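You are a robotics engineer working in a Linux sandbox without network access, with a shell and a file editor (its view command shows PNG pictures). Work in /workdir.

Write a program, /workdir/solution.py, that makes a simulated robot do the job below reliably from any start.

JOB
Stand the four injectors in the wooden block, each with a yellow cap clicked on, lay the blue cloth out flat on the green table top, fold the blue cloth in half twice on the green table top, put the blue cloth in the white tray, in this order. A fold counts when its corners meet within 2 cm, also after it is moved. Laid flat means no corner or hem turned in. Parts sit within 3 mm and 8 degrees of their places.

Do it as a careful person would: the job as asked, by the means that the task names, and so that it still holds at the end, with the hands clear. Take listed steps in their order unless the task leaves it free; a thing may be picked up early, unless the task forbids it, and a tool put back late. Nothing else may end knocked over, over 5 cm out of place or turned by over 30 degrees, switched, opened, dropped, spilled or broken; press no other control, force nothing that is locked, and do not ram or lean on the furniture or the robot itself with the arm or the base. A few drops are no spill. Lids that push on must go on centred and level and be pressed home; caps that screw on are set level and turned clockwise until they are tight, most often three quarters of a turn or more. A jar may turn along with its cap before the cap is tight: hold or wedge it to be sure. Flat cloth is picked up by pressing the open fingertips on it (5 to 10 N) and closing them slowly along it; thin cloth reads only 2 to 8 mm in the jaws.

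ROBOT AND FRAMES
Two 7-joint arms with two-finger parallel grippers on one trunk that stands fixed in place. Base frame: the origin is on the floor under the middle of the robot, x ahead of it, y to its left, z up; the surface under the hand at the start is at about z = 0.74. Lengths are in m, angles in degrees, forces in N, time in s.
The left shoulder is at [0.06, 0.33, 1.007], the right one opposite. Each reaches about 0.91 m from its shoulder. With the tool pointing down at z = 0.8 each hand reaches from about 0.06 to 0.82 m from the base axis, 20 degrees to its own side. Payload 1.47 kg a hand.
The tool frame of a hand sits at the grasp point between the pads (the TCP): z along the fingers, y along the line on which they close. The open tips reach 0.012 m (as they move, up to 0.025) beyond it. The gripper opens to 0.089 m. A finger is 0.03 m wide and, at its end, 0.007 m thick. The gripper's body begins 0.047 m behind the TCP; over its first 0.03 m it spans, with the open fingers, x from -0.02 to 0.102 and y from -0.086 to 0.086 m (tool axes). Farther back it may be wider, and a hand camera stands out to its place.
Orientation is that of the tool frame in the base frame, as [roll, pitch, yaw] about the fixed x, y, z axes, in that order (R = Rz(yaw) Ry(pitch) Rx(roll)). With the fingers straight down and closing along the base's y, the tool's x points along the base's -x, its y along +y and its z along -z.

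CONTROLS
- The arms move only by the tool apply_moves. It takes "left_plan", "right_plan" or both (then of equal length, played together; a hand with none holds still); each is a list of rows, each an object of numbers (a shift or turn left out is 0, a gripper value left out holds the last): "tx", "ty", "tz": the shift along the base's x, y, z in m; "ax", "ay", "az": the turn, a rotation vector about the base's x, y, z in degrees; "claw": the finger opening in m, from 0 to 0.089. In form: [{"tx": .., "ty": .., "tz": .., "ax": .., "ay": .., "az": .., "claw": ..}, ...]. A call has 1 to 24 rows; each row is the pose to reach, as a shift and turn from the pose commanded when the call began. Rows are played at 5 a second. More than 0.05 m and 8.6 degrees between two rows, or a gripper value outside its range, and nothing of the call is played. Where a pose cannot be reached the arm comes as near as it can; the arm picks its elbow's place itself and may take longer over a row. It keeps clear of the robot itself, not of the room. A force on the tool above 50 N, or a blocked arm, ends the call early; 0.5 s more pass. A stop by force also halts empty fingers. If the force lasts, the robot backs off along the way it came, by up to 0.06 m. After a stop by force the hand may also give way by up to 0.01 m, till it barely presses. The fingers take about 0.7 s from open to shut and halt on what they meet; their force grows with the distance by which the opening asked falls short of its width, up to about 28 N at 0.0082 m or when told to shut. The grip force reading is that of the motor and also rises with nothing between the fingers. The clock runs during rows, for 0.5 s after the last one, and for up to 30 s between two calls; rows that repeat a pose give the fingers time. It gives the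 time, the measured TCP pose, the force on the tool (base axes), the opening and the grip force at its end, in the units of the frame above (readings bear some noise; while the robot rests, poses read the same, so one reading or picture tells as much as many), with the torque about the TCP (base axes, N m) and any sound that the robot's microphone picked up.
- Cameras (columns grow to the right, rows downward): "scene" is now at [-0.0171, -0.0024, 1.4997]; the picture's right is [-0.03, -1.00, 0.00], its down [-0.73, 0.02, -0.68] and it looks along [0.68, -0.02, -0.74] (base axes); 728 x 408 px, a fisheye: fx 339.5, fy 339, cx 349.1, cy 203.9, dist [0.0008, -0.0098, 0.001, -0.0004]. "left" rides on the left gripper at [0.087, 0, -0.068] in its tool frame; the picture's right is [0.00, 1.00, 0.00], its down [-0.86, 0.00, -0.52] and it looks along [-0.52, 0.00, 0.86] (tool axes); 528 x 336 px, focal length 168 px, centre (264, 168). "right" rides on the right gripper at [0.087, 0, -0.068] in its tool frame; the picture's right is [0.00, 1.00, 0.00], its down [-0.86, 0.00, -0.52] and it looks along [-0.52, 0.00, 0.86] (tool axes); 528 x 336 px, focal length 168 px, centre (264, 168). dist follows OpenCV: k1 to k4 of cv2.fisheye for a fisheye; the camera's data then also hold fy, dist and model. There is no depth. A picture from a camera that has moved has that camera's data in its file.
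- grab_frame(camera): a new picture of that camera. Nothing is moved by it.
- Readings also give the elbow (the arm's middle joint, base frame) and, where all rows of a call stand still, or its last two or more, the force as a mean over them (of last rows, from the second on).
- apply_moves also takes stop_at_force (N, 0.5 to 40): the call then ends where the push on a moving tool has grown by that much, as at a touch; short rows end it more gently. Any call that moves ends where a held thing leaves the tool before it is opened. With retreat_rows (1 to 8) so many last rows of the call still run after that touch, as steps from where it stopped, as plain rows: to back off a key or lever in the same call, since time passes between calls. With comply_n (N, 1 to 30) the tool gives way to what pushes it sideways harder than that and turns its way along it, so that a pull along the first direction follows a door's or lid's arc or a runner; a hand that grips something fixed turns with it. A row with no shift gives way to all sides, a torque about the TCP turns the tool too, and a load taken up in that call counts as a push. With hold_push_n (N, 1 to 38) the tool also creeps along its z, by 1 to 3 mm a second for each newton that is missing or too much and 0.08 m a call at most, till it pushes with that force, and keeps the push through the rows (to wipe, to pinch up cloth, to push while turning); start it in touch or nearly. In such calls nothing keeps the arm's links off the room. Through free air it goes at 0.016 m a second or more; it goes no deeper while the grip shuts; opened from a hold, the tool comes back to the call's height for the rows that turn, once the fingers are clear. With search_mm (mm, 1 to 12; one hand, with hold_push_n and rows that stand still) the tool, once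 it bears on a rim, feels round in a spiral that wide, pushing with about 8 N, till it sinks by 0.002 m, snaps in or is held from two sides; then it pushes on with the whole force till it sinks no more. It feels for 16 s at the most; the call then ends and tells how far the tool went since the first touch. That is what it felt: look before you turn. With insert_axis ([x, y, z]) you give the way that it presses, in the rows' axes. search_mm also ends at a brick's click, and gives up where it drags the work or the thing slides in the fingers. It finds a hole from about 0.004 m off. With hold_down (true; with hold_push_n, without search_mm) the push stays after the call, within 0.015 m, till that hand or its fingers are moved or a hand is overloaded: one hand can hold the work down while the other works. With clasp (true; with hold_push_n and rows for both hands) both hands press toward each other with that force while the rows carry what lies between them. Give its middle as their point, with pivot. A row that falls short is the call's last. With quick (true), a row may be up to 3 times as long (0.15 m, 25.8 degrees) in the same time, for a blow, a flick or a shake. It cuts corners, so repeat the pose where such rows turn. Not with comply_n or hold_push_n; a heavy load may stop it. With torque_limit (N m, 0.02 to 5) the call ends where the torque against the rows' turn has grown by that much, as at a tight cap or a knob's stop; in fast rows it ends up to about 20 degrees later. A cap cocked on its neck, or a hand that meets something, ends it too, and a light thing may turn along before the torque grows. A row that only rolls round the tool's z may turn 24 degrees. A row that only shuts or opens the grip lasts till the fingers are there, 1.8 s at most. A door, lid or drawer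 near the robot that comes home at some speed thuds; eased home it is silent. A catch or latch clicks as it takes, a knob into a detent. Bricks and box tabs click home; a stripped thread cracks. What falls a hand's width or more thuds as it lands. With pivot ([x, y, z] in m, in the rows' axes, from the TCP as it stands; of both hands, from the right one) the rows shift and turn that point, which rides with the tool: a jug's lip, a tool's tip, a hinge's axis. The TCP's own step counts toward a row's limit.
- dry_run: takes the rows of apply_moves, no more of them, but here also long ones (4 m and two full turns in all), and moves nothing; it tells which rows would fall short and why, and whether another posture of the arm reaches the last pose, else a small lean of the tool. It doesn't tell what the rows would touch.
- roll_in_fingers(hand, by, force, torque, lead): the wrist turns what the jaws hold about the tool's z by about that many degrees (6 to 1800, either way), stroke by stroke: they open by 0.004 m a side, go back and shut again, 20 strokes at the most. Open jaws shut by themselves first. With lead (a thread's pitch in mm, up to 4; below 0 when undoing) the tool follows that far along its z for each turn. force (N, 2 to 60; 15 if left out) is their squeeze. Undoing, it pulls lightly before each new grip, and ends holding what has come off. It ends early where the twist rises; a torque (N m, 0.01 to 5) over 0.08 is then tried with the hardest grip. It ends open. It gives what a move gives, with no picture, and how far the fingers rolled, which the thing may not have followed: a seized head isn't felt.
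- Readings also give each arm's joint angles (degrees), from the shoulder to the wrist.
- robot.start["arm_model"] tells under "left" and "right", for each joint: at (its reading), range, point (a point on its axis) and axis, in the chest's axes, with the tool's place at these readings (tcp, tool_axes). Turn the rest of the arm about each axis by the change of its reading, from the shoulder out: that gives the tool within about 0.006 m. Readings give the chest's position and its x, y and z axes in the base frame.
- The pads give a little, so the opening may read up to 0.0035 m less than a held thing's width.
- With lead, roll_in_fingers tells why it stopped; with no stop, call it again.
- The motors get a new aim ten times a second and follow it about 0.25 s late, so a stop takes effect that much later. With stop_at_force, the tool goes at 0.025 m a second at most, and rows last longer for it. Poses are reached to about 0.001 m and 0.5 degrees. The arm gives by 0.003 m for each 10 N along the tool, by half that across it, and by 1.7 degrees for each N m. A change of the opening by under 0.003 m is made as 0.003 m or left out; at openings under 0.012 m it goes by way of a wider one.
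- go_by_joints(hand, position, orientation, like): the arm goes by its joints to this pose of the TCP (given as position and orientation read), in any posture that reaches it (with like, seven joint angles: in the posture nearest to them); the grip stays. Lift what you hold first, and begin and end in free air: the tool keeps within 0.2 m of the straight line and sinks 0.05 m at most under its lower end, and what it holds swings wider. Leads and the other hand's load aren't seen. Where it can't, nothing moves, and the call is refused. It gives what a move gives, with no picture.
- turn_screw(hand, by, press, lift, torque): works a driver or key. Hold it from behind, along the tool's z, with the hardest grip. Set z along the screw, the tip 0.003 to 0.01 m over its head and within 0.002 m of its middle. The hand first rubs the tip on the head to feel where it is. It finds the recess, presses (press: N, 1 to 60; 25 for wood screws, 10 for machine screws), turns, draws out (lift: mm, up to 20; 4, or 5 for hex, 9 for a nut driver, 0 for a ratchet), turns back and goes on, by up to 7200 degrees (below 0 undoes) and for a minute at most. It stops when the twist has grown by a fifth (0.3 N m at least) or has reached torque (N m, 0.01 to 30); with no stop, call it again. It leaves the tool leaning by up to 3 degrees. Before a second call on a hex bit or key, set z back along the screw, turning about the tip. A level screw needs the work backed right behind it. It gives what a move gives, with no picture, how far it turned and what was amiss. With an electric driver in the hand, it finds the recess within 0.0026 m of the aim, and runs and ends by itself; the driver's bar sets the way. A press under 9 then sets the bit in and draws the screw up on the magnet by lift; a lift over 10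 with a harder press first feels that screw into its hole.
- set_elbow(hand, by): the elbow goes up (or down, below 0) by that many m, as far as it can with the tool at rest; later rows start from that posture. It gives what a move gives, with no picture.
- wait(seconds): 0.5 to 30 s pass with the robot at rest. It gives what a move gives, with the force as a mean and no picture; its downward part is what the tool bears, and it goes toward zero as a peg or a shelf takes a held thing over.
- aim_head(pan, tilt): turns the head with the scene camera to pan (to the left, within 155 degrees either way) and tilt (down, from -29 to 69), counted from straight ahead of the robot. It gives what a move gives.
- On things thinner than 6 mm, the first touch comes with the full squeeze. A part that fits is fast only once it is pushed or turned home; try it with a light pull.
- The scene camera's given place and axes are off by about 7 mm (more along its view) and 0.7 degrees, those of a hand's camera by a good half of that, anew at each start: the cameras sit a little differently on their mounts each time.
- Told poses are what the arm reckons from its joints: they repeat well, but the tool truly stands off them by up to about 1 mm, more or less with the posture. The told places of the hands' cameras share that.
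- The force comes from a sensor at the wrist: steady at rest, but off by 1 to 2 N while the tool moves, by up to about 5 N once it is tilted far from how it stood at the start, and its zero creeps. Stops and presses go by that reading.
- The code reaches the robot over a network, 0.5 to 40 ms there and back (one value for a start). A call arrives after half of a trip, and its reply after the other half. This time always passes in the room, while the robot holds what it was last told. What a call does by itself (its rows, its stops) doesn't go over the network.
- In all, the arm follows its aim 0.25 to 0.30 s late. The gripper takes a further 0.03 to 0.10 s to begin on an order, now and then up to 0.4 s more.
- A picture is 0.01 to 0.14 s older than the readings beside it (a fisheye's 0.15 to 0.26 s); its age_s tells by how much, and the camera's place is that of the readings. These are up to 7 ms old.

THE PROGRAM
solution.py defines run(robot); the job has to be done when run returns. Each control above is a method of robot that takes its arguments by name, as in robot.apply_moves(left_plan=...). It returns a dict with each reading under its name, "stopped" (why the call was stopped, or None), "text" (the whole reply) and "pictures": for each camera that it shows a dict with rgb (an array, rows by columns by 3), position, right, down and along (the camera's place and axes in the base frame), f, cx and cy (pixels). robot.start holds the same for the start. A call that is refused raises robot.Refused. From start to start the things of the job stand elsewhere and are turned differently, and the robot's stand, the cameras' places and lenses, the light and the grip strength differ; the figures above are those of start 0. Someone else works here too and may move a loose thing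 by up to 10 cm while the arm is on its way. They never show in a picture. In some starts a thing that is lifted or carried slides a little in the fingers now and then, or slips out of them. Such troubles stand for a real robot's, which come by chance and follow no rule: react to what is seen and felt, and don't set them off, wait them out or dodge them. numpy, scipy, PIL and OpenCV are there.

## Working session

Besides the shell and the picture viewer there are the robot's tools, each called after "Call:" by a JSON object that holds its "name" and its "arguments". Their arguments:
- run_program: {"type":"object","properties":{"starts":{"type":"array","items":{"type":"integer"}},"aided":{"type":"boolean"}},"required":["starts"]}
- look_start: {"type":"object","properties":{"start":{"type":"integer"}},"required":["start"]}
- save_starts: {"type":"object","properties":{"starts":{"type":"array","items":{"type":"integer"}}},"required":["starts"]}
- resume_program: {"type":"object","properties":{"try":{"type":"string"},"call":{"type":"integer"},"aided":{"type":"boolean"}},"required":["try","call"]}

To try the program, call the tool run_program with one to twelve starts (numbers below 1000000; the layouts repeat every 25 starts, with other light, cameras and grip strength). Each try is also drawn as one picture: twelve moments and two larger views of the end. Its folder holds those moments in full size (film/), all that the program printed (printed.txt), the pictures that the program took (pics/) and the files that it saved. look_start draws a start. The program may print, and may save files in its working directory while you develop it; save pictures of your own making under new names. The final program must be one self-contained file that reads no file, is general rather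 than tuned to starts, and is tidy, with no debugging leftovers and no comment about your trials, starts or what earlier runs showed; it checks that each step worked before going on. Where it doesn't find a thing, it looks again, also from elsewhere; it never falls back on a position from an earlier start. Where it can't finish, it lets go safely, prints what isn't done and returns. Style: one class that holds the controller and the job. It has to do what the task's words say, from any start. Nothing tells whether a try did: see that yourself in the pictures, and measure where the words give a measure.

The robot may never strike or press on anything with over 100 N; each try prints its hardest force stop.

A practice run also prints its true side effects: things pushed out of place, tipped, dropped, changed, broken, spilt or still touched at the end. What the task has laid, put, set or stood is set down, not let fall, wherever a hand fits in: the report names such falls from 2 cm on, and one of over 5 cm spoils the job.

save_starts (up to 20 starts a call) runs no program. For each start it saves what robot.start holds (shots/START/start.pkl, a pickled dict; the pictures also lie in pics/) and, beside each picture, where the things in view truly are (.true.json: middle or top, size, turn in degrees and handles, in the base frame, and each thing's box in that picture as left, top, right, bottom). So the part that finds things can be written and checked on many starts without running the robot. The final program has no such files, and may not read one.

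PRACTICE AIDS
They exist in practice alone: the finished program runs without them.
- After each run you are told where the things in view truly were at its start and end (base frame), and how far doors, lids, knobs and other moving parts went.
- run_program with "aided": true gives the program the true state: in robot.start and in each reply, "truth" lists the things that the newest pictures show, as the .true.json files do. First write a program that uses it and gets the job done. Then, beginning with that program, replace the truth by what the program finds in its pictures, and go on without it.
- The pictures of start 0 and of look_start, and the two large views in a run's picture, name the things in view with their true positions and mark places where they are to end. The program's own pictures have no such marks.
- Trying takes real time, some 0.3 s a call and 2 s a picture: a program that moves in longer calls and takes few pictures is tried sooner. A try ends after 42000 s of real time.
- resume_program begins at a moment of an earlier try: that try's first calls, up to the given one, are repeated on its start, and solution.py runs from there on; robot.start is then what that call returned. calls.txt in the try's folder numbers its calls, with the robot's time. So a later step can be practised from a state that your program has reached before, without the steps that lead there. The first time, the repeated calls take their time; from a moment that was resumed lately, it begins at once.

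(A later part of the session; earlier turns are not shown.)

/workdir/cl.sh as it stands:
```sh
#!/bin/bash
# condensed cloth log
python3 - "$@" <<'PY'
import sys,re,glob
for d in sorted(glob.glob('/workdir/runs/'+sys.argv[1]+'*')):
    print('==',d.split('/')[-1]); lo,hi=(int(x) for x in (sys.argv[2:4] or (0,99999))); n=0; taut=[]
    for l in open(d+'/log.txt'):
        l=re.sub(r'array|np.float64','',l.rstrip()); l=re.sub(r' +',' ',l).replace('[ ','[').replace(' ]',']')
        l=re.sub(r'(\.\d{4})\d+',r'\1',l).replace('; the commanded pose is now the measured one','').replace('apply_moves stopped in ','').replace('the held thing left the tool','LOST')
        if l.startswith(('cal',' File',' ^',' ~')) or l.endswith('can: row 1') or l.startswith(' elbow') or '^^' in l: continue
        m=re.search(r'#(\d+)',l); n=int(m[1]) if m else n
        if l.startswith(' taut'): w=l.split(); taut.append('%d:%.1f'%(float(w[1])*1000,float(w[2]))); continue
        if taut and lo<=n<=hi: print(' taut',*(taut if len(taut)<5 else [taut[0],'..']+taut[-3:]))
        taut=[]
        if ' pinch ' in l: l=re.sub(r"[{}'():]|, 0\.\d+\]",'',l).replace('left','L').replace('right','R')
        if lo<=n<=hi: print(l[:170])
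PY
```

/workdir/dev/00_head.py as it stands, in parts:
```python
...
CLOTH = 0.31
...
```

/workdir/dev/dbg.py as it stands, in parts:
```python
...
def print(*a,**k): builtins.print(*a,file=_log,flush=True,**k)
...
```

Call:
{"name": "run_program", "arguments": {"starts": [25,26,27,28,29,30,31,32,33,35,37,38], "aided": true}}

```text
start 25: the program ran to its end; ended at 970 s after 418 calls; force stops 0; side effects: none; picture: runs/032_start25/film.png
truly, at the start (base frame, m): tested injector middle [0.479, 0.44, 0.765], turned 80.0 degrees; tested injector middle [0.352, 0.429, 0.765], turned 96.0 degrees; tested injector middle [0.52, 0.402, 0.802], turned -90.0 degrees; tested injector middle [0.52, 0.356, 0.802], turned -90.0 degrees; yellow dust cap middle [0.3, 0.455, 0.759], turned 31.0 degrees; yellow dust cap middle [0.314, 0.287, 0.747], turned -14.0 degrees; yellow dust cap middle [0.359, 0.501, 0.759], turned -96.0 degrees; yellow dust cap middle [0.324, 0.373, 0.759], turned 127.0 degrees; blue cloth middle [0.406, -0.185, 0.763], its own corners [[0.502, -0.134, 0.741], [0.456, -0.232, 0.741], [0.359, -0.194, 0.801], [0.428, -0.095, 0.741]], 21% lying open; green table top top [0.62, 0.24, 0.74], turned -90.0 degrees; cloth tray top [0.719, 0.362, 0.744], turned -97.0 degrees; red peg middle [0.635, -0.105, 0.746], turned -4.0 degrees; carrying block middle [0.422, 0.425, 0.777], turned -90.0 degrees; yellow peg middle [0.635, -0.155, 0.746], turned 5.0 degrees; injector board middle [0.43, 0.425, 0.77], turned -90.0 degrees; peg tin middle [0.745, -0.125, 0.755], turned 0.0 degrees
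truly, at the end (base frame, m): tested injector middle [0.479, 0.44, 0.765], turned 80.0 degrees; tested injector middle [0.352, 0.429, 0.765], turned 96.0 degrees; tested injector middle [0.52, 0.402, 0.802], turned -90.0 degrees; tested injector middle [0.52, 0.356, 0.802], turned -90.0 degrees; yellow dust cap middle [0.3, 0.455, 0.759], turned 31.0 degrees; yellow dust cap middle [0.314, 0.287, 0.747], turned -14.0 degrees; yellow dust cap middle [0.324, 0.373, 0.759], turned 127.0 degrees; blue cloth middle [0.447, 0.055, 0.756], its own corners [[0.469, 0.06, 0.745], [0.377, 0.193, 0.741], [0.47, 0.04, 0.741], [0.47, 0.027, 0.758]], 32% lying open; green table top top [0.62, 0.24, 0.74], turned -90.0 degrees; cloth tray top [0.719, 0.362, 0.744], turned -97.0 degrees; red peg middle [0.635, -0.105, 0.746], turned -4.0 degrees; yellow peg middle [0.635, -0.155, 0.746], turned 5.0 degrees; carrying block middle [0.422, 0.425, 0.777], turned -90.0 degrees; injector board middle [0.43, 0.425, 0.77], turned -90.0 degrees; peg tin middle [0.745, -0.125, 0.755], turned 0.0 degrees; orange t-shirt middle [0.413, 0.705, 0.783], its own corners (two of the hem, then the upper outer ends) [[0.294, 0.705, 0.749], [0.452, 0.721, 0.745], [0.314, 0.589, 0.756], [0.336, 0.786, 0.749]], the middle of its top edge [0.541, 0.634, 0.746], 14% lying open

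start 26: the program ran to its end; ended at 964 s after 399 calls; force stops 0; side effects: none; picture: runs/032_start26/film.png
truly, at the start (base frame, m): tested injector middle [0.57, 0.344, 0.802], turned -90.0 degrees; tested injector middle [0.57, 0.298, 0.802], turned -90.0 degrees; tested injector middle [0.57, 0.252, 0.802], turned -90.0 degrees; tested injector middle [0.57, 0.206, 0.802], turned -90.0 degrees; yellow dust cap middle [0.528, 0.278, 0.759], turned -95.0 degrees; yellow dust cap middle [0.524, 0.373, 0.759], turned 161.0 degrees; yellow dust cap middle [0.529, 0.33, 0.759], turned 143.0 degrees; yellow dust cap middle [0.407, 0.355, 0.759], turned 63.0 degrees; blue cloth middle [0.413, -0.366, 0.757], its own corners [[0.519, -0.292, 0.741], [0.479, -0.402, 0.741], [0.343, -0.378, 0.741], [0.331, -0.284, 0.741]], 29% lying open; green table top top [0.67, 0.09, 0.74], turned -90.0 degrees; cloth tray top [0.74, 0.275, 0.744], turned -90.0 degrees; carrying block middle [0.472, 0.275, 0.777], turned -90.0 degrees; injector board middle [0.48, 0.275, 0.77], turned -90.0 degrees; red peg middle [0.685, -0.255, 0.746], turned -4.0 degrees; yellow peg middle [0.685, -0.305, 0.746], turned 5.0 degrees
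truly, at the end (base frame, m): tested injector middle [0.57, 0.344, 0.802], turned -90.0 degrees; tested injector middle [0.57, 0.298, 0.802], turned -90.0 degrees; tested injector middle [0.57, 0.252, 0.802], turned -90.0 degrees; tested injector middle [0.57, 0.206, 0.802], turned -90.0 degrees; yellow dust cap middle [0.528, 0.278, 0.759], turned -95.0 degrees; yellow dust cap middle [0.524, 0.373, 0.759], turned 161.0 degrees; yellow dust cap middle [0.529, 0.33, 0.759], turned 143.0 degrees; yellow dust cap middle [0.407, 0.355, 0.759], turned 63.0 degrees; blue cloth middle [0.488, -0.136, 0.755], its own corners [[0.458, -0.144, 0.741], [0.459, -0.002, 0.741], [0.459, -0.147, 0.745], [0.541, -0.131, 0.779]], 29% lying open; green table top top [0.67, 0.09, 0.74], turned -90.0 degrees; cloth tray top [0.74, 0.275, 0.744], turned -90.0 degrees; red peg middle [0.685, -0.255, 0.746], turned -4.0 degrees; yellow peg middle [0.685, -0.305, 0.746], turned 5.0 degrees; orange t-shirt middle [0.463, 0.555, 0.783], its own corners (two of the hem, then the upper outer ends) [[0.344, 0.555, 0.749], [0.502, 0.571, 0.745], [0.364, 0.44, 0.756], [0.385, 0.636, 0.749]], the middle of its top edge [0.591, 0.484, 0.746], 14% lying open; peg tin middle [0.795, -0.275, 0.755], turned 0.0 degrees; laundry tray middle [0.47, 0.547, 0.762], turned -90.0 degrees

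start 27: the program ran to its end; ended at 799 s after 364 calls; force stops 0; side effects: none; picture: runs/032_start27/film.png
truly, at the start (base frame, m): tested injector middle [0.52, 0.394, 0.802], turned -90.0 degrees; tested injector middle [0.48, 0.324, 0.765], turned 97.0 degrees; tested injector middle [0.52, 0.302, 0.802], turned -90.0 degrees; tested injector middle [0.521, 0.179, 0.753], turned -173.0 degrees; yellow dust cap middle [0.368, 0.358, 0.759], turned 149.0 degrees; yellow dust cap middle [0.357, 0.415, 0.759], turned 63.0 degrees; yellow dust cap middle [0.311, 0.294, 0.759], turned 176.0 degrees; yellow dust cap middle [0.323, 0.23, 0.759], turned -57.0 degrees; blue cloth middle [0.406, -0.314, 0.758], its own corners [[0.52, -0.283, 0.758], [0.464, -0.36, 0.741], [0.353, -0.352, 0.741], [0.396, -0.221, 0.742]], 25% lying open; green table top top [0.62, 0.14, 0.74], turned -90.0 degrees; cloth tray top [0.728, 0.294, 0.744], turned -103.0 degrees; carrying block middle [0.422, 0.325, 0.777], turned -90.0 degrees; injector board middle [0.43, 0.325, 0.77], turned -90.0 degrees; red peg middle [0.635, -0.205, 0.746], turned -4.0 degrees; orange t-shirt middle [0.413, 0.605, 0.783], its own corners (two of the hem, then the upper outer ends) [[0.294, 0.605, 0.749], [0.452, 0.621, 0.745], [0.314, 0.489, 0.756], [0.336, 0.686, 0.749]], the middle of its top edge [0.541, 0.534, 0.746], 14% lying open; yellow peg middle [0.635, -0.255, 0.746], turned 5.0 degrees
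truly, at the end (base frame, m): tested injector middle [0.52, 0.394, 0.802], turned -90.0 degrees; tested injector middle [0.48, 0.324, 0.765], turned 97.0 degrees; tested injector middle [0.52, 0.302, 0.802], turned -90.0 degrees; tested injector middle [0.521, 0.179, 0.753], turned -173.0 degrees; yellow dust cap middle [0.368, 0.358, 0.759], turned 149.0 degrees; yellow dust cap middle [0.357, 0.415, 0.759], turned 63.0 degrees; yellow dust cap middle [0.311, 0.294, 0.759], turned 176.0 degrees; yellow dust cap middle [0.323, 0.23, 0.759], turned -57.0 degrees; blue cloth middle [0.439, -0.024, 0.755], its own corners [[0.446, -0.021, 0.741], [0.435, 0.048, 0.754], [0.454, -0.055, 0.743], [0.438, -0.02, 0.766]], 24% lying open; green table top top [0.62, 0.14, 0.74], turned -90.0 degrees; cloth tray top [0.728, 0.294, 0.744], turned -103.0 degrees; red peg middle [0.635, -0.205, 0.746], turned -4.0 degrees; yellow peg middle [0.635, -0.255, 0.746], turned 5.0 degrees; carrying block middle [0.422, 0.325, 0.777], turned -90.0 degrees; orange t-shirt middle [0.413, 0.605, 0.783], its own corners (two of the hem, then the upper outer ends) [[0.294, 0.605, 0.749], [0.452, 0.621, 0.745], [0.314, 0.489, 0.756], [0.336, 0.686, 0.749]], the middle of its top edge [0.541, 0.534, 0.746], 14% lying open; peg tin middle [0.745, -0.225, 0.755], turned 0.0 degrees

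start 28: the program ran to its end; ended at 761 s after 350 calls; force stops 0; side effects: none; picture: runs/032_start28/film.png
truly, at the start (base frame, m): tested injector middle [0.525, 0.381, 0.784], turned -92.0 degrees; tested injector middle [0.354, 0.3, 0.765], turned 85.0 degrees; tested injector middle [0.52, 0.252, 0.802], turned -90.0 degrees; tested injector middle [0.478, 0.138, 0.753], turned -114.0 degrees; yellow dust cap middle [0.311, 0.306, 0.759], turned 75.0 degrees; yellow dust cap middle [0.28, 0.247, 0.749], turned 88.0 degrees; yellow dust cap middle [0.285, 0.384, 0.748], turned 47.0 degrees; yellow dust cap middle [0.306, 0.201, 0.759], turned -95.0 degrees; blue cloth middle [0.438, -0.409, 0.759], its own corners [[0.553, -0.391, 0.76], [0.475, -0.46, 0.741], [0.374, -0.438, 0.741], [0.451, -0.324, 0.744]], 23% lying open; green table top top [0.62, 0.09, 0.74], turned -90.0 degrees; cloth tray top [0.695, 0.215, 0.744], turned -92.0 degrees; carrying block middle [0.422, 0.275, 0.777], turned -90.0 degrees; injector board middle [0.43, 0.275, 0.77], turned -90.0 degrees; white tray middle [0.695, 0.215, 0.751], turned -92.0 degrees; orange t-shirt middle [0.413, 0.557, 0.783], its own corners (two of the hem, then the upper outer ends) [[0.294, 0.556, 0.749], [0.452, 0.573, 0.745], [0.315, 0.44, 0.756], [0.335, 0.637, 0.749]], the middle of its top edge [0.542, 0.486, 0.746], 14% lying open; laundry tray middle [0.42, 0.548, 0.762], turned -90.0 degrees
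truly, at the end (base frame, m): tested injector middle [0.525, 0.381, 0.784], turned -92.0 degrees; tested injector middle [0.354, 0.3, 0.765], turned 85.0 degrees; tested injector middle [0.52, 0.252, 0.802], turned -90.0 degrees; tested injector middle [0.478, 0.138, 0.753], turned -114.0 degrees; yellow dust cap middle [0.311, 0.306, 0.759], turned 75.0 degrees; yellow dust cap middle [0.28, 0.247, 0.749], turned 88.0 degrees; yellow dust cap middle [0.285, 0.384, 0.748], turned 47.0 degrees; yellow dust cap middle [0.306, 0.201, 0.759], turned -95.0 degrees; blue cloth middle [0.468, -0.102, 0.745], its own corners [[0.321, -0.27, 0.741], [0.373, 0.032, 0.741], [0.604, 0.05, 0.742], [0.628, -0.229, 0.741]], 82% lying open; green table top top [0.62, 0.09, 0.74], turned -90.0 degrees; cloth tray top [0.695, 0.215, 0.744], turned -92.0 degrees; red peg middle [0.635, -0.255, 0.746], turned -4.0 degrees; yellow peg middle [0.635, -0.305, 0.746], turned 5.0 degrees; peg tin middle [0.745, -0.275, 0.755], turned 0.0 degrees; orange t-shirt middle [0.413, 0.557, 0.783], its own corners (two of the hem, then the upper outer ends) [[0.294, 0.556, 0.749], [0.452, 0.573, 0.745], [0.315, 0.44, 0.756], [0.335, 0.637, 0.749]], the middle of its top edge [0.542, 0.486, 0.746], 14% lying open; laundry tray middle [0.42, 0.548, 0.762], turned -90.0 degrees

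start 29: the program ran to its end; ended at 1027 s after 441 calls; force stops 1, the hardest at 54 N; side effects: none; picture: runs/032_start29/film.png
truly, at the start (base frame, m): tested injector middle [0.623, 0.387, 0.764], turned 27.0 degrees; tested injector middle [0.633, 0.459, 0.764], turned -16.0 degrees; tested injector middle [0.67, 0.352, 0.802], turned -90.0 degrees; tested injector middle [0.67, 0.306, 0.802], turned -90.0 degrees; yellow dust cap middle [0.485, 0.444, 0.759], turned -90.0 degrees; yellow dust cap middle [0.459, 0.243, 0.747], turned 0.0 degrees; yellow dust cap middle [0.487, 0.239, 0.747], turned 27.0 degrees; blue cloth middle [0.543, -0.251, 0.763], its own corners [[0.652, -0.252, 0.753], [0.571, -0.303, 0.741], [0.498, -0.261, 0.741], [0.58, -0.164, 0.742]], 22% lying open; green table top top [0.77, 0.19, 0.74], turned -90.0 degrees; cloth tray top [0.84, 0.375, 0.744], turned -90.0 degrees; carrying block middle [0.572, 0.375, 0.777], turned -90.0 degrees; injector board middle [0.58, 0.375, 0.77], turned -90.0 degrees; orange t-shirt middle [0.563, 0.658, 0.783], its own corners (two of the hem, then the upper outer ends) [[0.444, 0.657, 0.749], [0.601, 0.674, 0.745], [0.465, 0.542, 0.756], [0.485, 0.739, 0.749]], the middle of its top edge [0.692, 0.587, 0.746], 14% lying open; red peg middle [0.785, -0.155, 0.746], turned -4.0 degrees; laundry tray middle [0.57, 0.649, 0.762], turned -90.0 degrees; yellow peg middle [0.785, -0.205, 0.746], turned 5.0 degrees
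truly, at the end (base frame, m): tested injector middle [0.623, 0.387, 0.764], turned 27.0 degrees; tested injector middle [0.633, 0.459, 0.764], turned -16.0 degrees; tested injector middle [0.67, 0.352, 0.802], turned -90.0 degrees; tested injector middle [0.67, 0.306, 0.802], turned -90.0 degrees; yellow dust cap middle [0.485, 0.444, 0.759], turned -90.0 degrees; yellow dust cap middle [0.459, 0.243, 0.747], turned 0.0 degrees; yellow dust cap middle [0.487, 0.239, 0.747], turned 27.0 degrees; blue cloth middle [0.608, 0.067, 0.754], its own corners [[0.598, 0.249, 0.753], [0.647, 0.053, 0.741], [0.63, -0.051, 0.744], [0.605, 0.032, 0.741]], 25% lying open; green table top top [0.77, 0.19, 0.74], turned -90.0 degrees; cloth tray top [0.84, 0.375, 0.744], turned -90.0 degrees; red peg middle [0.785, -0.155, 0.746], turned -4.0 degrees; yellow peg middle [0.785, -0.205, 0.746], turned 5.0 degrees; peg tin middle [0.895, -0.175, 0.755], turned 0.0 degrees; carrying block middle [0.572, 0.375, 0.777], turned -90.0 degrees; injector board middle [0.58, 0.375, 0.77], turned -90.0 degrees; orange t-shirt middle [0.563, 0.658, 0.783], its own corners (two of the hem, then the upper outer ends) [[0.444, 0.657, 0.749], [0.601, 0.674, 0.745], [0.465, 0.542, 0.756], [0.485, 0.739, 0.749]], the middle of its top edge [0.692, 0.587, 0.746], 14% lying open

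start 30: the program ran to its end; ended at 850 s after 380 calls; force stops 0; side effects: none; picture: runs/032_start30/film.png
truly, at the start (base frame, m): tested injector middle [0.57, 0.344, 0.802], turned -90.0 degrees; tested injector middle [0.57, 0.298, 0.802], turned -90.0 degrees; tested injector middle [0.57, 0.252, 0.802], turned -90.0 degrees; tested injector middle [0.57, 0.206, 0.802], turned -90.0 degrees; yellow dust cap middle [0.357, 0.352, 0.759], turned 44.0 degrees; yellow dust cap middle [0.392, 0.323, 0.759], turned -179.0 degrees; yellow dust cap middle [0.358, 0.251, 0.759], turned -65.0 degrees; yellow dust cap middle [0.534, 0.341, 0.759], turned -178.0 degrees; blue cloth middle [0.464, -0.365, 0.757], its own corners [[0.593, -0.367, 0.741], [0.509, -0.436, 0.741], [0.407, -0.371, 0.741], [0.472, -0.239, 0.741]], 30% lying open; green table top top [0.67, 0.09, 0.74], turned -90.0 degrees; cloth tray top [0.754, 0.264, 0.744], turned -95.0 degrees; carrying block middle [0.472, 0.275, 0.777], turned -90.0 degrees; injector board middle [0.48, 0.275, 0.77], turned -90.0 degrees
truly, at the end (base frame, m): tested injector middle [0.57, 0.344, 0.802], turned -90.0 degrees; tested injector middle [0.57, 0.298, 0.802], turned -90.0 degrees; tested injector middle [0.57, 0.252, 0.802], turned -90.0 degrees; tested injector middle [0.57, 0.206, 0.802], turned -90.0 degrees; yellow dust cap middle [0.357, 0.352, 0.759], turned 44.0 degrees; yellow dust cap middle [0.392, 0.323, 0.759], turned -179.0 degrees; yellow dust cap middle [0.358, 0.251, 0.759], turned -65.0 degrees; yellow dust cap middle [0.534, 0.341, 0.759], turned -178.0 degrees; blue cloth middle [0.525, -0.067, 0.747], its own corners [[0.642, 0.083, 0.764],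 [0.656, -0.194, 0.741], [0.384, -0.191, 0.742], [0.452, 0.036, 0.741]], 66% lying open; green table top top [0.67, 0.09, 0.74], turned -90.0 degrees; cloth tray top [0.754, 0.264, 0.744], turned -95.0 degrees; red peg middle [0.685, -0.255, 0.746], turned -4.0 degrees; yellow peg middle [0.685, -0.305, 0.746], turned 5.0 degrees; peg tin middle [0.795, -0.275, 0.755], turned 0.0 degrees; orange t-shirt middle [0.463, 0.555, 0.783], its own corners (two of the hem, then the upper outer ends) [[0.344, 0.555, 0.749], [0.502, 0.571, 0.745], [0.364, 0.439, 0.756], [0.386, 0.636, 0.749]], the middle of its top edge [0.591, 0.484, 0.746], 14% lying open; laundry tray middle [0.47, 0.547, 0.762], turned -90.0 degrees

start 31: the program ran to its end; ended at 934 s after 417 calls; force stops 0; side effects: none; picture: runs/032_start31/film.png
truly, at the start (base frame, m): tested injector middle [0.283, 0.281, 0.765], turned 1.0 degrees; tested injector middle [0.47, 0.298, 0.802], turned -90.0 degrees; tested injector middle [0.431, 0.302, 0.765], turned -82.0 degrees; tested injector middle [0.29, 0.185, 0.764], turned 123.0 degrees; yellow dust cap middle [0.312, 0.333, 0.759], turned 59.0 degrees; yellow dust cap middle [0.48, 0.165, 0.747], turned -55.0 degrees; yellow dust cap middle [0.237, 0.203, 0.748], turned -90.0 degrees; yellow dust cap middle [0.251, 0.369, 0.759], turned -62.0 degrees; blue cloth middle [0.339, -0.38, 0.757], its own corners [[0.454, -0.371, 0.745], [0.395, -0.428, 0.741], [0.295, -0.392, 0.741], [0.236, -0.297, 0.741]], 29% lying open; green table top top [0.57, 0.09, 0.74], turned -90.0 degrees; cloth tray top [0.658, 0.263, 0.744], turned -88.0 degrees; carrying block middle [0.372, 0.275, 0.777], turned -90.0 degrees; injector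 board middle [0.38, 0.275, 0.77], turned -90.0 degrees; white tray middle [0.658, 0.263, 0.751], turned -88.0 degrees; orange t-shirt middle [0.363, 0.555, 0.783], its own corners (two of the hem, then the upper outer ends) [[0.244, 0.555, 0.749], [0.402, 0.571, 0.745], [0.264, 0.439, 0.756], [0.285, 0.636, 0.749]], the middle of its top edge [0.491, 0.484, 0.746], 14% lying open; laundry tray middle [0.37, 0.547, 0.762], turned -90.0 degrees
truly, at the end (base frame, m): tested injector middle [0.283, 0.281, 0.765], turned 1.0 degrees; tested injector middle [0.47, 0.298, 0.802], turned -90.0 degrees; tested injector middle [0.431, 0.302, 0.765], turned -82.0 degrees; tested injector middle [0.29, 0.185, 0.764], turned 123.0 degrees; yellow dust cap middle [0.312, 0.333, 0.759], turned 59.0 degrees; yellow dust cap middle [0.48, 0.165, 0.747], turned -55.0 degrees; yellow dust cap middle [0.237, 0.203, 0.748], turned -90.0 degrees; yellow dust cap middle [0.251, 0.369, 0.759], turned -62.0 degrees; blue cloth middle [0.427, -0.074, 0.745], its own corners [[0.559, 0.089, 0.759], [0.563, -0.202, 0.741], [0.293, -0.243, 0.742], [0.294, 0.045, 0.774]], 85% lying open; green table top top [0.57, 0.09, 0.74], turned -90.0 degrees; cloth tray top [0.658, 0.263, 0.744], turned -88.0 degrees; red peg middle [0.585, -0.255, 0.746], turned -4.0 degrees; yellow peg middle [0.585, -0.305, 0.746], turned 5.0 degrees; peg tin middle [0.695, -0.275, 0.755], turned 0.0 degrees; orange t-shirt middle [0.363, 0.555, 0.783], its own corners (two of the hem, then the upper outer ends) [[0.244, 0.555, 0.749], [0.402, 0.571, 0.745], [0.264, 0.439, 0.756], [0.285, 0.636, 0.749]], the middle of its top edge [0.491, 0.484, 0.746], 14% lying open; laundry tray middle [0.37, 0.547, 0.762],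 turned -90.0 degrees

start 32: the program ran to its end; ended at 704 s after 330 calls; force stops 0; side effects: none; picture: runs/032_start32/film.png
truly, at the start (base frame, m): tested injector middle [0.526, 0.408, 0.764], turned 25.0 degrees; tested injector middle [0.57, 0.348, 0.802], turned -90.0 degrees; tested injector middle [0.57, 0.302, 0.802], turned -90.0 degrees; tested injector middle [0.57, 0.256, 0.802], turned -90.0 degrees; yellow dust cap middle [0.361, 0.404, 0.759], turned 56.0 degrees; yellow dust cap middle [0.417, 0.417, 0.759], turned -14.0 degrees; yellow dust cap middle [0.423, 0.34, 0.759], turned 6.0 degrees; yellow dust cap middle [0.529, 0.365, 0.759], turned -113.0 degrees; blue cloth middle [0.448, -0.348, 0.76], its own corners [[0.546, -0.312, 0.741], [0.493, -0.415, 0.741], [0.369, -0.354, 0.741], [0.491, -0.298, 0.786]], 24% lying open; green table top top [0.67, 0.14, 0.74], turned -90.0 degrees; cloth tray top [0.778, 0.266, 0.744], turned -104.0 degrees; carrying block middle [0.472, 0.325, 0.777], turned -90.0 degrees; injector board middle [0.48, 0.325, 0.77], turned -90.0 degrees
truly, at the end (base frame, m): tested injector middle [0.526, 0.408, 0.764], turned 25.0 degrees; tested injector middle [0.57, 0.348, 0.802], turned -90.0 degrees; tested injector middle [0.57, 0.302, 0.802], turned -90.0 degrees; tested injector middle [0.57, 0.256, 0.802], turned -90.0 degrees; yellow dust cap middle [0.361, 0.404, 0.759], turned 56.0 degrees; yellow dust cap middle [0.417, 0.417, 0.759], turned -14.0 degrees; yellow dust cap middle [0.423, 0.34, 0.759], turned 6.0 degrees; yellow dust cap middle [0.529, 0.365, 0.759], turned -113.0 degrees; blue cloth middle [0.517, -0.025, 0.745], its own corners [[0.404,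 -0.192, 0.741], [0.412, 0.09, 0.741], [0.656, 0.137, 0.744], [0.627, -0.168, 0.741]], 77% lying open; green table top top [0.67, 0.14, 0.74], turned -90.0 degrees; cloth tray top [0.778, 0.266, 0.744], turned -104.0 degrees; red peg middle [0.685, -0.205, 0.746], turned -4.0 degrees; yellow peg middle [0.685, -0.255, 0.746], turned 5.0 degrees; peg tin middle [0.795, -0.225, 0.755], turned 0.0 degrees; carrying block middle [0.472, 0.325, 0.777], turned -90.0 degrees; orange t-shirt middle [0.463, 0.606, 0.783], its own corners (two of the hem, then the upper outer ends) [[0.344, 0.606, 0.749], [0.502, 0.622, 0.745], [0.364, 0.49, 0.756], [0.385, 0.687, 0.749]], the middle of its top edge [0.591, 0.534, 0.746], 14% lying open

start 33: the program ran to its end; ended at 903 s after 406 calls; force stops 0; side effects: none; picture: runs/032_start33/film.png
truly, at the start (base frame, m): tested injector middle [0.498, 0.36, 0.765], turned 11.0 degrees; tested injector middle [0.67, 0.348, 0.802], turned -90.0 degrees; tested injector middle [0.67, 0.302, 0.802], turned -90.0 degrees; tested injector middle [0.67, 0.256, 0.802], turned -90.0 degrees; yellow dust cap middle [0.45, 0.322, 0.759], turned -179.0 degrees; yellow dust cap middle [0.485, 0.238, 0.759], turned 19.0 degrees; yellow dust cap middle [0.436, 0.252, 0.747], turned -178.0 degrees; blue cloth middle [0.559, -0.361, 0.761], its own corners [[0.61, -0.28, 0.741], [0.6, -0.404, 0.741], [0.507, -0.378, 0.741], [0.596, -0.277, 0.748]], 20% lying open; green table top top [0.77, 0.14, 0.74], turned -90.0 degrees; cloth tray top [0.84, 0.325, 0.744], turned -90.0 degrees; orange t-shirt middle [0.563, 0.605, 0.783], its own corners (two of the hem, then the upper outer ends) [[0.444, 0.605, 0.749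], [0.602, 0.621, 0.745], [0.464, 0.489, 0.756], [0.486, 0.686, 0.749]], the middle of its top edge [0.691, 0.534, 0.746], 14% lying open; laundry tray middle [0.57, 0.597, 0.762], turned -90.0 degrees
truly, at the end (base frame, m): tested injector middle [0.498, 0.36, 0.765], turned 11.0 degrees; tested injector middle [0.67, 0.348, 0.802], turned -90.0 degrees; tested injector middle [0.67, 0.302, 0.802], turned -90.0 degrees; tested injector middle [0.67, 0.256, 0.802], turned -90.0 degrees; yellow dust cap middle [0.623, 0.33, 0.759], turned 81.0 degrees; yellow dust cap middle [0.45, 0.322, 0.759], turned -179.0 degrees; yellow dust cap middle [0.485, 0.238, 0.759], turned 19.0 degrees; yellow dust cap middle [0.436, 0.252, 0.747], turned -178.0 degrees; blue cloth middle [0.614, -0.033, 0.746], its own corners [[0.752, 0.111, 0.761], [0.754, -0.155, 0.766], [0.468, -0.191, 0.741], [0.506, 0.091, 0.741]], 81% lying open; green table top top [0.77, 0.14, 0.74], turned -90.0 degrees; cloth tray top [0.84, 0.325, 0.744], turned -90.0 degrees; red peg middle [0.785, -0.205, 0.746], turned -4.0 degrees; yellow peg middle [0.785, -0.255, 0.746], turned 5.0 degrees; peg tin middle [0.895, -0.225, 0.755], turned 0.0 degrees; carrying block middle [0.572, 0.325, 0.777], turned -90.0 degrees; orange t-shirt middle [0.563, 0.605, 0.783], its own corners (two of the hem, then the upper outer ends) [[0.444, 0.605, 0.749], [0.602, 0.621, 0.745], [0.464, 0.489, 0.756], [0.486, 0.686, 0.749]], the middle of its top edge [0.691, 0.534, 0.746], 14% lying open

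start 35: the program ran to its end; ended at 1100 s after 462 calls; force stops 0; side effects: none; picture: runs/032_start35/film.png
truly, at the start (base frame, m): tested injector middle [0.34, 0.209, 0.752], turned 80.0 degrees; tested injector middle [0.479, 0.329, 0.764], turned 159.0 degrees; tested injector middle [0.52, 0.302, 0.802], turned -90.0 degrees; tested injector middle [0.52, 0.256, 0.802], turned -90.0 degrees; yellow dust cap middle [0.335, 0.394, 0.759], turned -90.0 degrees; yellow dust cap middle [0.305, 0.35, 0.759], turned 135.0 degrees; yellow dust cap middle [0.331, 0.432, 0.748], turned -1.0 degrees; blue cloth middle [0.44, -0.289, 0.761], its own corners [[0.544, -0.249, 0.759], [0.49, -0.36, 0.741], [0.381, -0.234, 0.741], [0.479, -0.219, 0.741]], 24% lying open; green table top top [0.62, 0.14, 0.74], turned -90.0 degrees; cloth tray top [0.721, 0.298, 0.744], turned -96.0 degrees; carrying block middle [0.422, 0.325, 0.777], turned -90.0 degrees; injector board middle [0.43, 0.325, 0.77], turned -90.0 degrees; red peg middle [0.635, -0.205, 0.746], turned -4.0 degrees; yellow peg middle [0.635, -0.255, 0.746], turned 5.0 degrees
truly, at the end (base frame, m): tested injector middle [0.34, 0.209, 0.752], turned 80.0 degrees; tested injector middle [0.479, 0.329, 0.764], turned 159.0 degrees; tested injector middle [0.52, 0.302, 0.802], turned -90.0 degrees; tested injector middle [0.52, 0.256, 0.802], turned -90.0 degrees; yellow dust cap middle [0.335, 0.394, 0.759], turned -90.0 degrees; yellow dust cap middle [0.305, 0.35, 0.759], turned 135.0 degrees; yellow dust cap middle [0.461, 0.417, 0.759], turned -147.0 degrees; yellow dust cap middle [0.331, 0.432, 0.748], turned -1.0 degrees; blue cloth middle [0.425, -0.037, 0.752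], its own corners [[0.444, -0.034, 0.751], [0.407, -0.166, 0.741], [0.429, -0.071, 0.744], [0.48, -0.02, 0.79]], 40% lying open; green table top top [0.62, 0.14, 0.74], turned -90.0 degrees; cloth tray top [0.721, 0.298, 0.744], turned -96.0 degrees; carrying block middle [0.422, 0.325, 0.777], turned -90.0 degrees; orange t-shirt middle [0.413, 0.605, 0.783], its own corners (two of the hem, then the upper outer ends) [[0.294, 0.605, 0.749], [0.452, 0.621, 0.745], [0.314, 0.49, 0.756], [0.335, 0.686, 0.749]], the middle of its top edge [0.541, 0.534, 0.746], 14% lying open; injector board middle [0.43, 0.325, 0.77], turned -90.0 degrees; laundry tray middle [0.42, 0.597, 0.762], turned -90.0 degrees

start 37: the program ran to its end; ended at 596 s after 286 calls; force stops 0; side effects: none; picture: runs/032_start37/film.png
truly, at the start (base frame, m): tested injector middle [0.52, 0.394, 0.802], turned -90.0 degrees; tested injector middle [0.481, 0.395, 0.764], turned -161.0 degrees; tested injector middle [0.461, 0.345, 0.764], turned 0.0 degrees; tested injector middle [0.479, 0.264, 0.781], turned -53.0 degrees; yellow dust cap middle [0.346, 0.268, 0.759], turned -115.0 degrees; yellow dust cap middle [0.331, 0.433, 0.748], turned 0.0 degrees; yellow dust cap middle [0.31, 0.193, 0.747], turned -105.0 degrees; yellow dust cap middle [0.372, 0.409, 0.759], turned -101.0 degrees; blue cloth middle [0.447, -0.34, 0.76], its own corners [[0.555, -0.309, 0.747], [0.512, -0.403, 0.741], [0.356, -0.345, 0.741], [0.445, -0.255, 0.748]], 24% lying open; green table top top [0.62, 0.14, 0.74], turned -90.0 degrees; cloth tray top [0.723, 0.309, 0.744], turned -86.0 degrees; carrying block middle [0.418, 0.325, 0.777], turned -91.0 degrees; injector board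 middle [0.43, 0.325, 0.77], turned -90.0 degrees; orange t-shirt middle [0.413, 0.605, 0.783], its own corners (two of the hem, then the upper outer ends) [[0.294, 0.605, 0.749], [0.452, 0.621, 0.745], [0.314, 0.489, 0.756], [0.336, 0.686, 0.749]], the middle of its top edge [0.541, 0.534, 0.746], 14% lying open; white tray middle [0.723, 0.309, 0.751], turned -86.0 degrees; laundry tray middle [0.42, 0.597, 0.762], turned -90.0 degrees
truly, at the end (base frame, m): tested injector middle [0.52, 0.394, 0.802], turned -90.0 degrees; tested injector middle [0.481, 0.395, 0.764], turned -161.0 degrees; tested injector middle [0.461, 0.345, 0.764], turned 0.0 degrees; tested injector middle [0.479, 0.264, 0.781], turned -53.0 degrees; yellow dust cap middle [0.31, 0.193, 0.747], turned -105.0 degrees; blue cloth middle [0.681, 0.294, 0.753], its own corners [[0.582, 0.262, 0.765], [0.64, 0.236, 0.745], [0.623, 0.241, 0.745], [0.629, 0.232, 0.752]], 24% lying open; green table top top [0.62, 0.14, 0.74], turned -90.0 degrees; cloth tray top [0.723, 0.309, 0.744], turned -86.0 degrees; white tray middle [0.723, 0.309, 0.751], turned -86.0 degrees; injector board middle [0.43, 0.325, 0.77], turned -90.0 degrees; carrying block middle [0.418, 0.325, 0.777], turned -91.0 degrees; folded orange t-shirt middle [0.744, 0.591, 0.769], turned -89.0 degrees; folded orange t-shirt middle [0.761, 0.596, 0.749], turned -91.0 degrees; orange t-shirt middle [0.413, 0.605, 0.783], its own corners (two of the hem, then the upper outer ends) [[0.294, 0.605, 0.749], [0.452, 0.621, 0.745], [0.314, 0.489, 0.756], [0.336, 0.686, 0.749]], the middle of its top edge [0.541, 0.534, 0.746], 14% lying open; laundry tray middle [0.42, 0.597, 0.762], turned -90.0 degrees

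start 38: the program ran to its end; ended at 850 s after 404 calls; force stops 0; side effects: none; picture: runs/032_start38/film.png
truly, at the start (base frame, m): tested injector middle [0.67, 0.294, 0.802], turned -90.0 degrees; tested injector middle [0.67, 0.248, 0.802], turned -90.0 degrees; tested injector middle [0.67, 0.202, 0.802], turned -90.0 degrees; tested injector middle [0.67, 0.156, 0.802], turned -90.0 degrees; yellow dust cap middle [0.464, 0.317, 0.759], turned 75.0 degrees; yellow dust cap middle [0.458, 0.233, 0.759], turned 136.0 degrees; yellow dust cap middle [0.469, 0.177, 0.759], turned 54.0 degrees; blue cloth middle [0.558, -0.399, 0.757], its own corners [[0.682, -0.403, 0.741], [0.604, -0.473, 0.741], [0.479, -0.414, 0.741], [0.51, -0.273, 0.741]], 37% lying open; green table top top [0.77, 0.04, 0.74], turned -90.0 degrees; cloth tray top [0.871, 0.192, 0.744], turned -87.0 degrees; carrying block middle [0.572, 0.225, 0.777], turned -90.0 degrees; injector board middle [0.58, 0.225, 0.77], turned -90.0 degrees; orange t-shirt middle [0.563, 0.505, 0.783], its own corners (two of the hem, then the upper outer ends) [[0.444, 0.505, 0.749], [0.602, 0.521, 0.745], [0.464, 0.389, 0.756], [0.486, 0.586, 0.749]], the middle of its top edge [0.691, 0.434, 0.746], 14% lying open
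truly, at the end (base frame, m): tested injector middle [0.67, 0.294, 0.802], turned -90.0 degrees; tested injector middle [0.67, 0.248, 0.802], turned -90.0 degrees; tested injector middle [0.67, 0.202, 0.802], turned -90.0 degrees; tested injector middle [0.67, 0.156, 0.802], turned -90.0 degrees; yellow dust cap middle [0.464, 0.317, 0.759], turned 75.0 degrees; yellow dust cap middle [0.458, 0.233, 0.759], turned 136.0 degrees; yellow dust cap middle [0.624, 0.223, 0.759], turned -62.0 degrees; yellow dust cap middle [0.469, 0.177, 0.759], turned 54.0 degrees; blue cloth middle [0.63, -0.149, 0.749], its own corners [[0.483, -0.293, 0.741], [0.482, -0.088, 0.741], [0.742, 0.018, 0.741], [0.765, -0.263, 0.742]], 64% lying open; green table top top [0.77, 0.04, 0.74], turned -90.0 degrees; cloth tray top [0.871, 0.192, 0.744], turned -87.0 degrees; orange t-shirt middle [0.563, 0.505, 0.783], its own corners (two of the hem, then the upper outer ends) [[0.444, 0.505, 0.749], [0.602, 0.521, 0.745], [0.464, 0.389, 0.756], [0.486, 0.586, 0.749]], the middle of its top edge [0.691, 0.434, 0.746], 14% lying open; laundry tray middle [0.57, 0.497, 0.762], turned -90.0 degrees; carrying block middle [0.572, 0.225, 0.777], turned -90.0 degrees
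```

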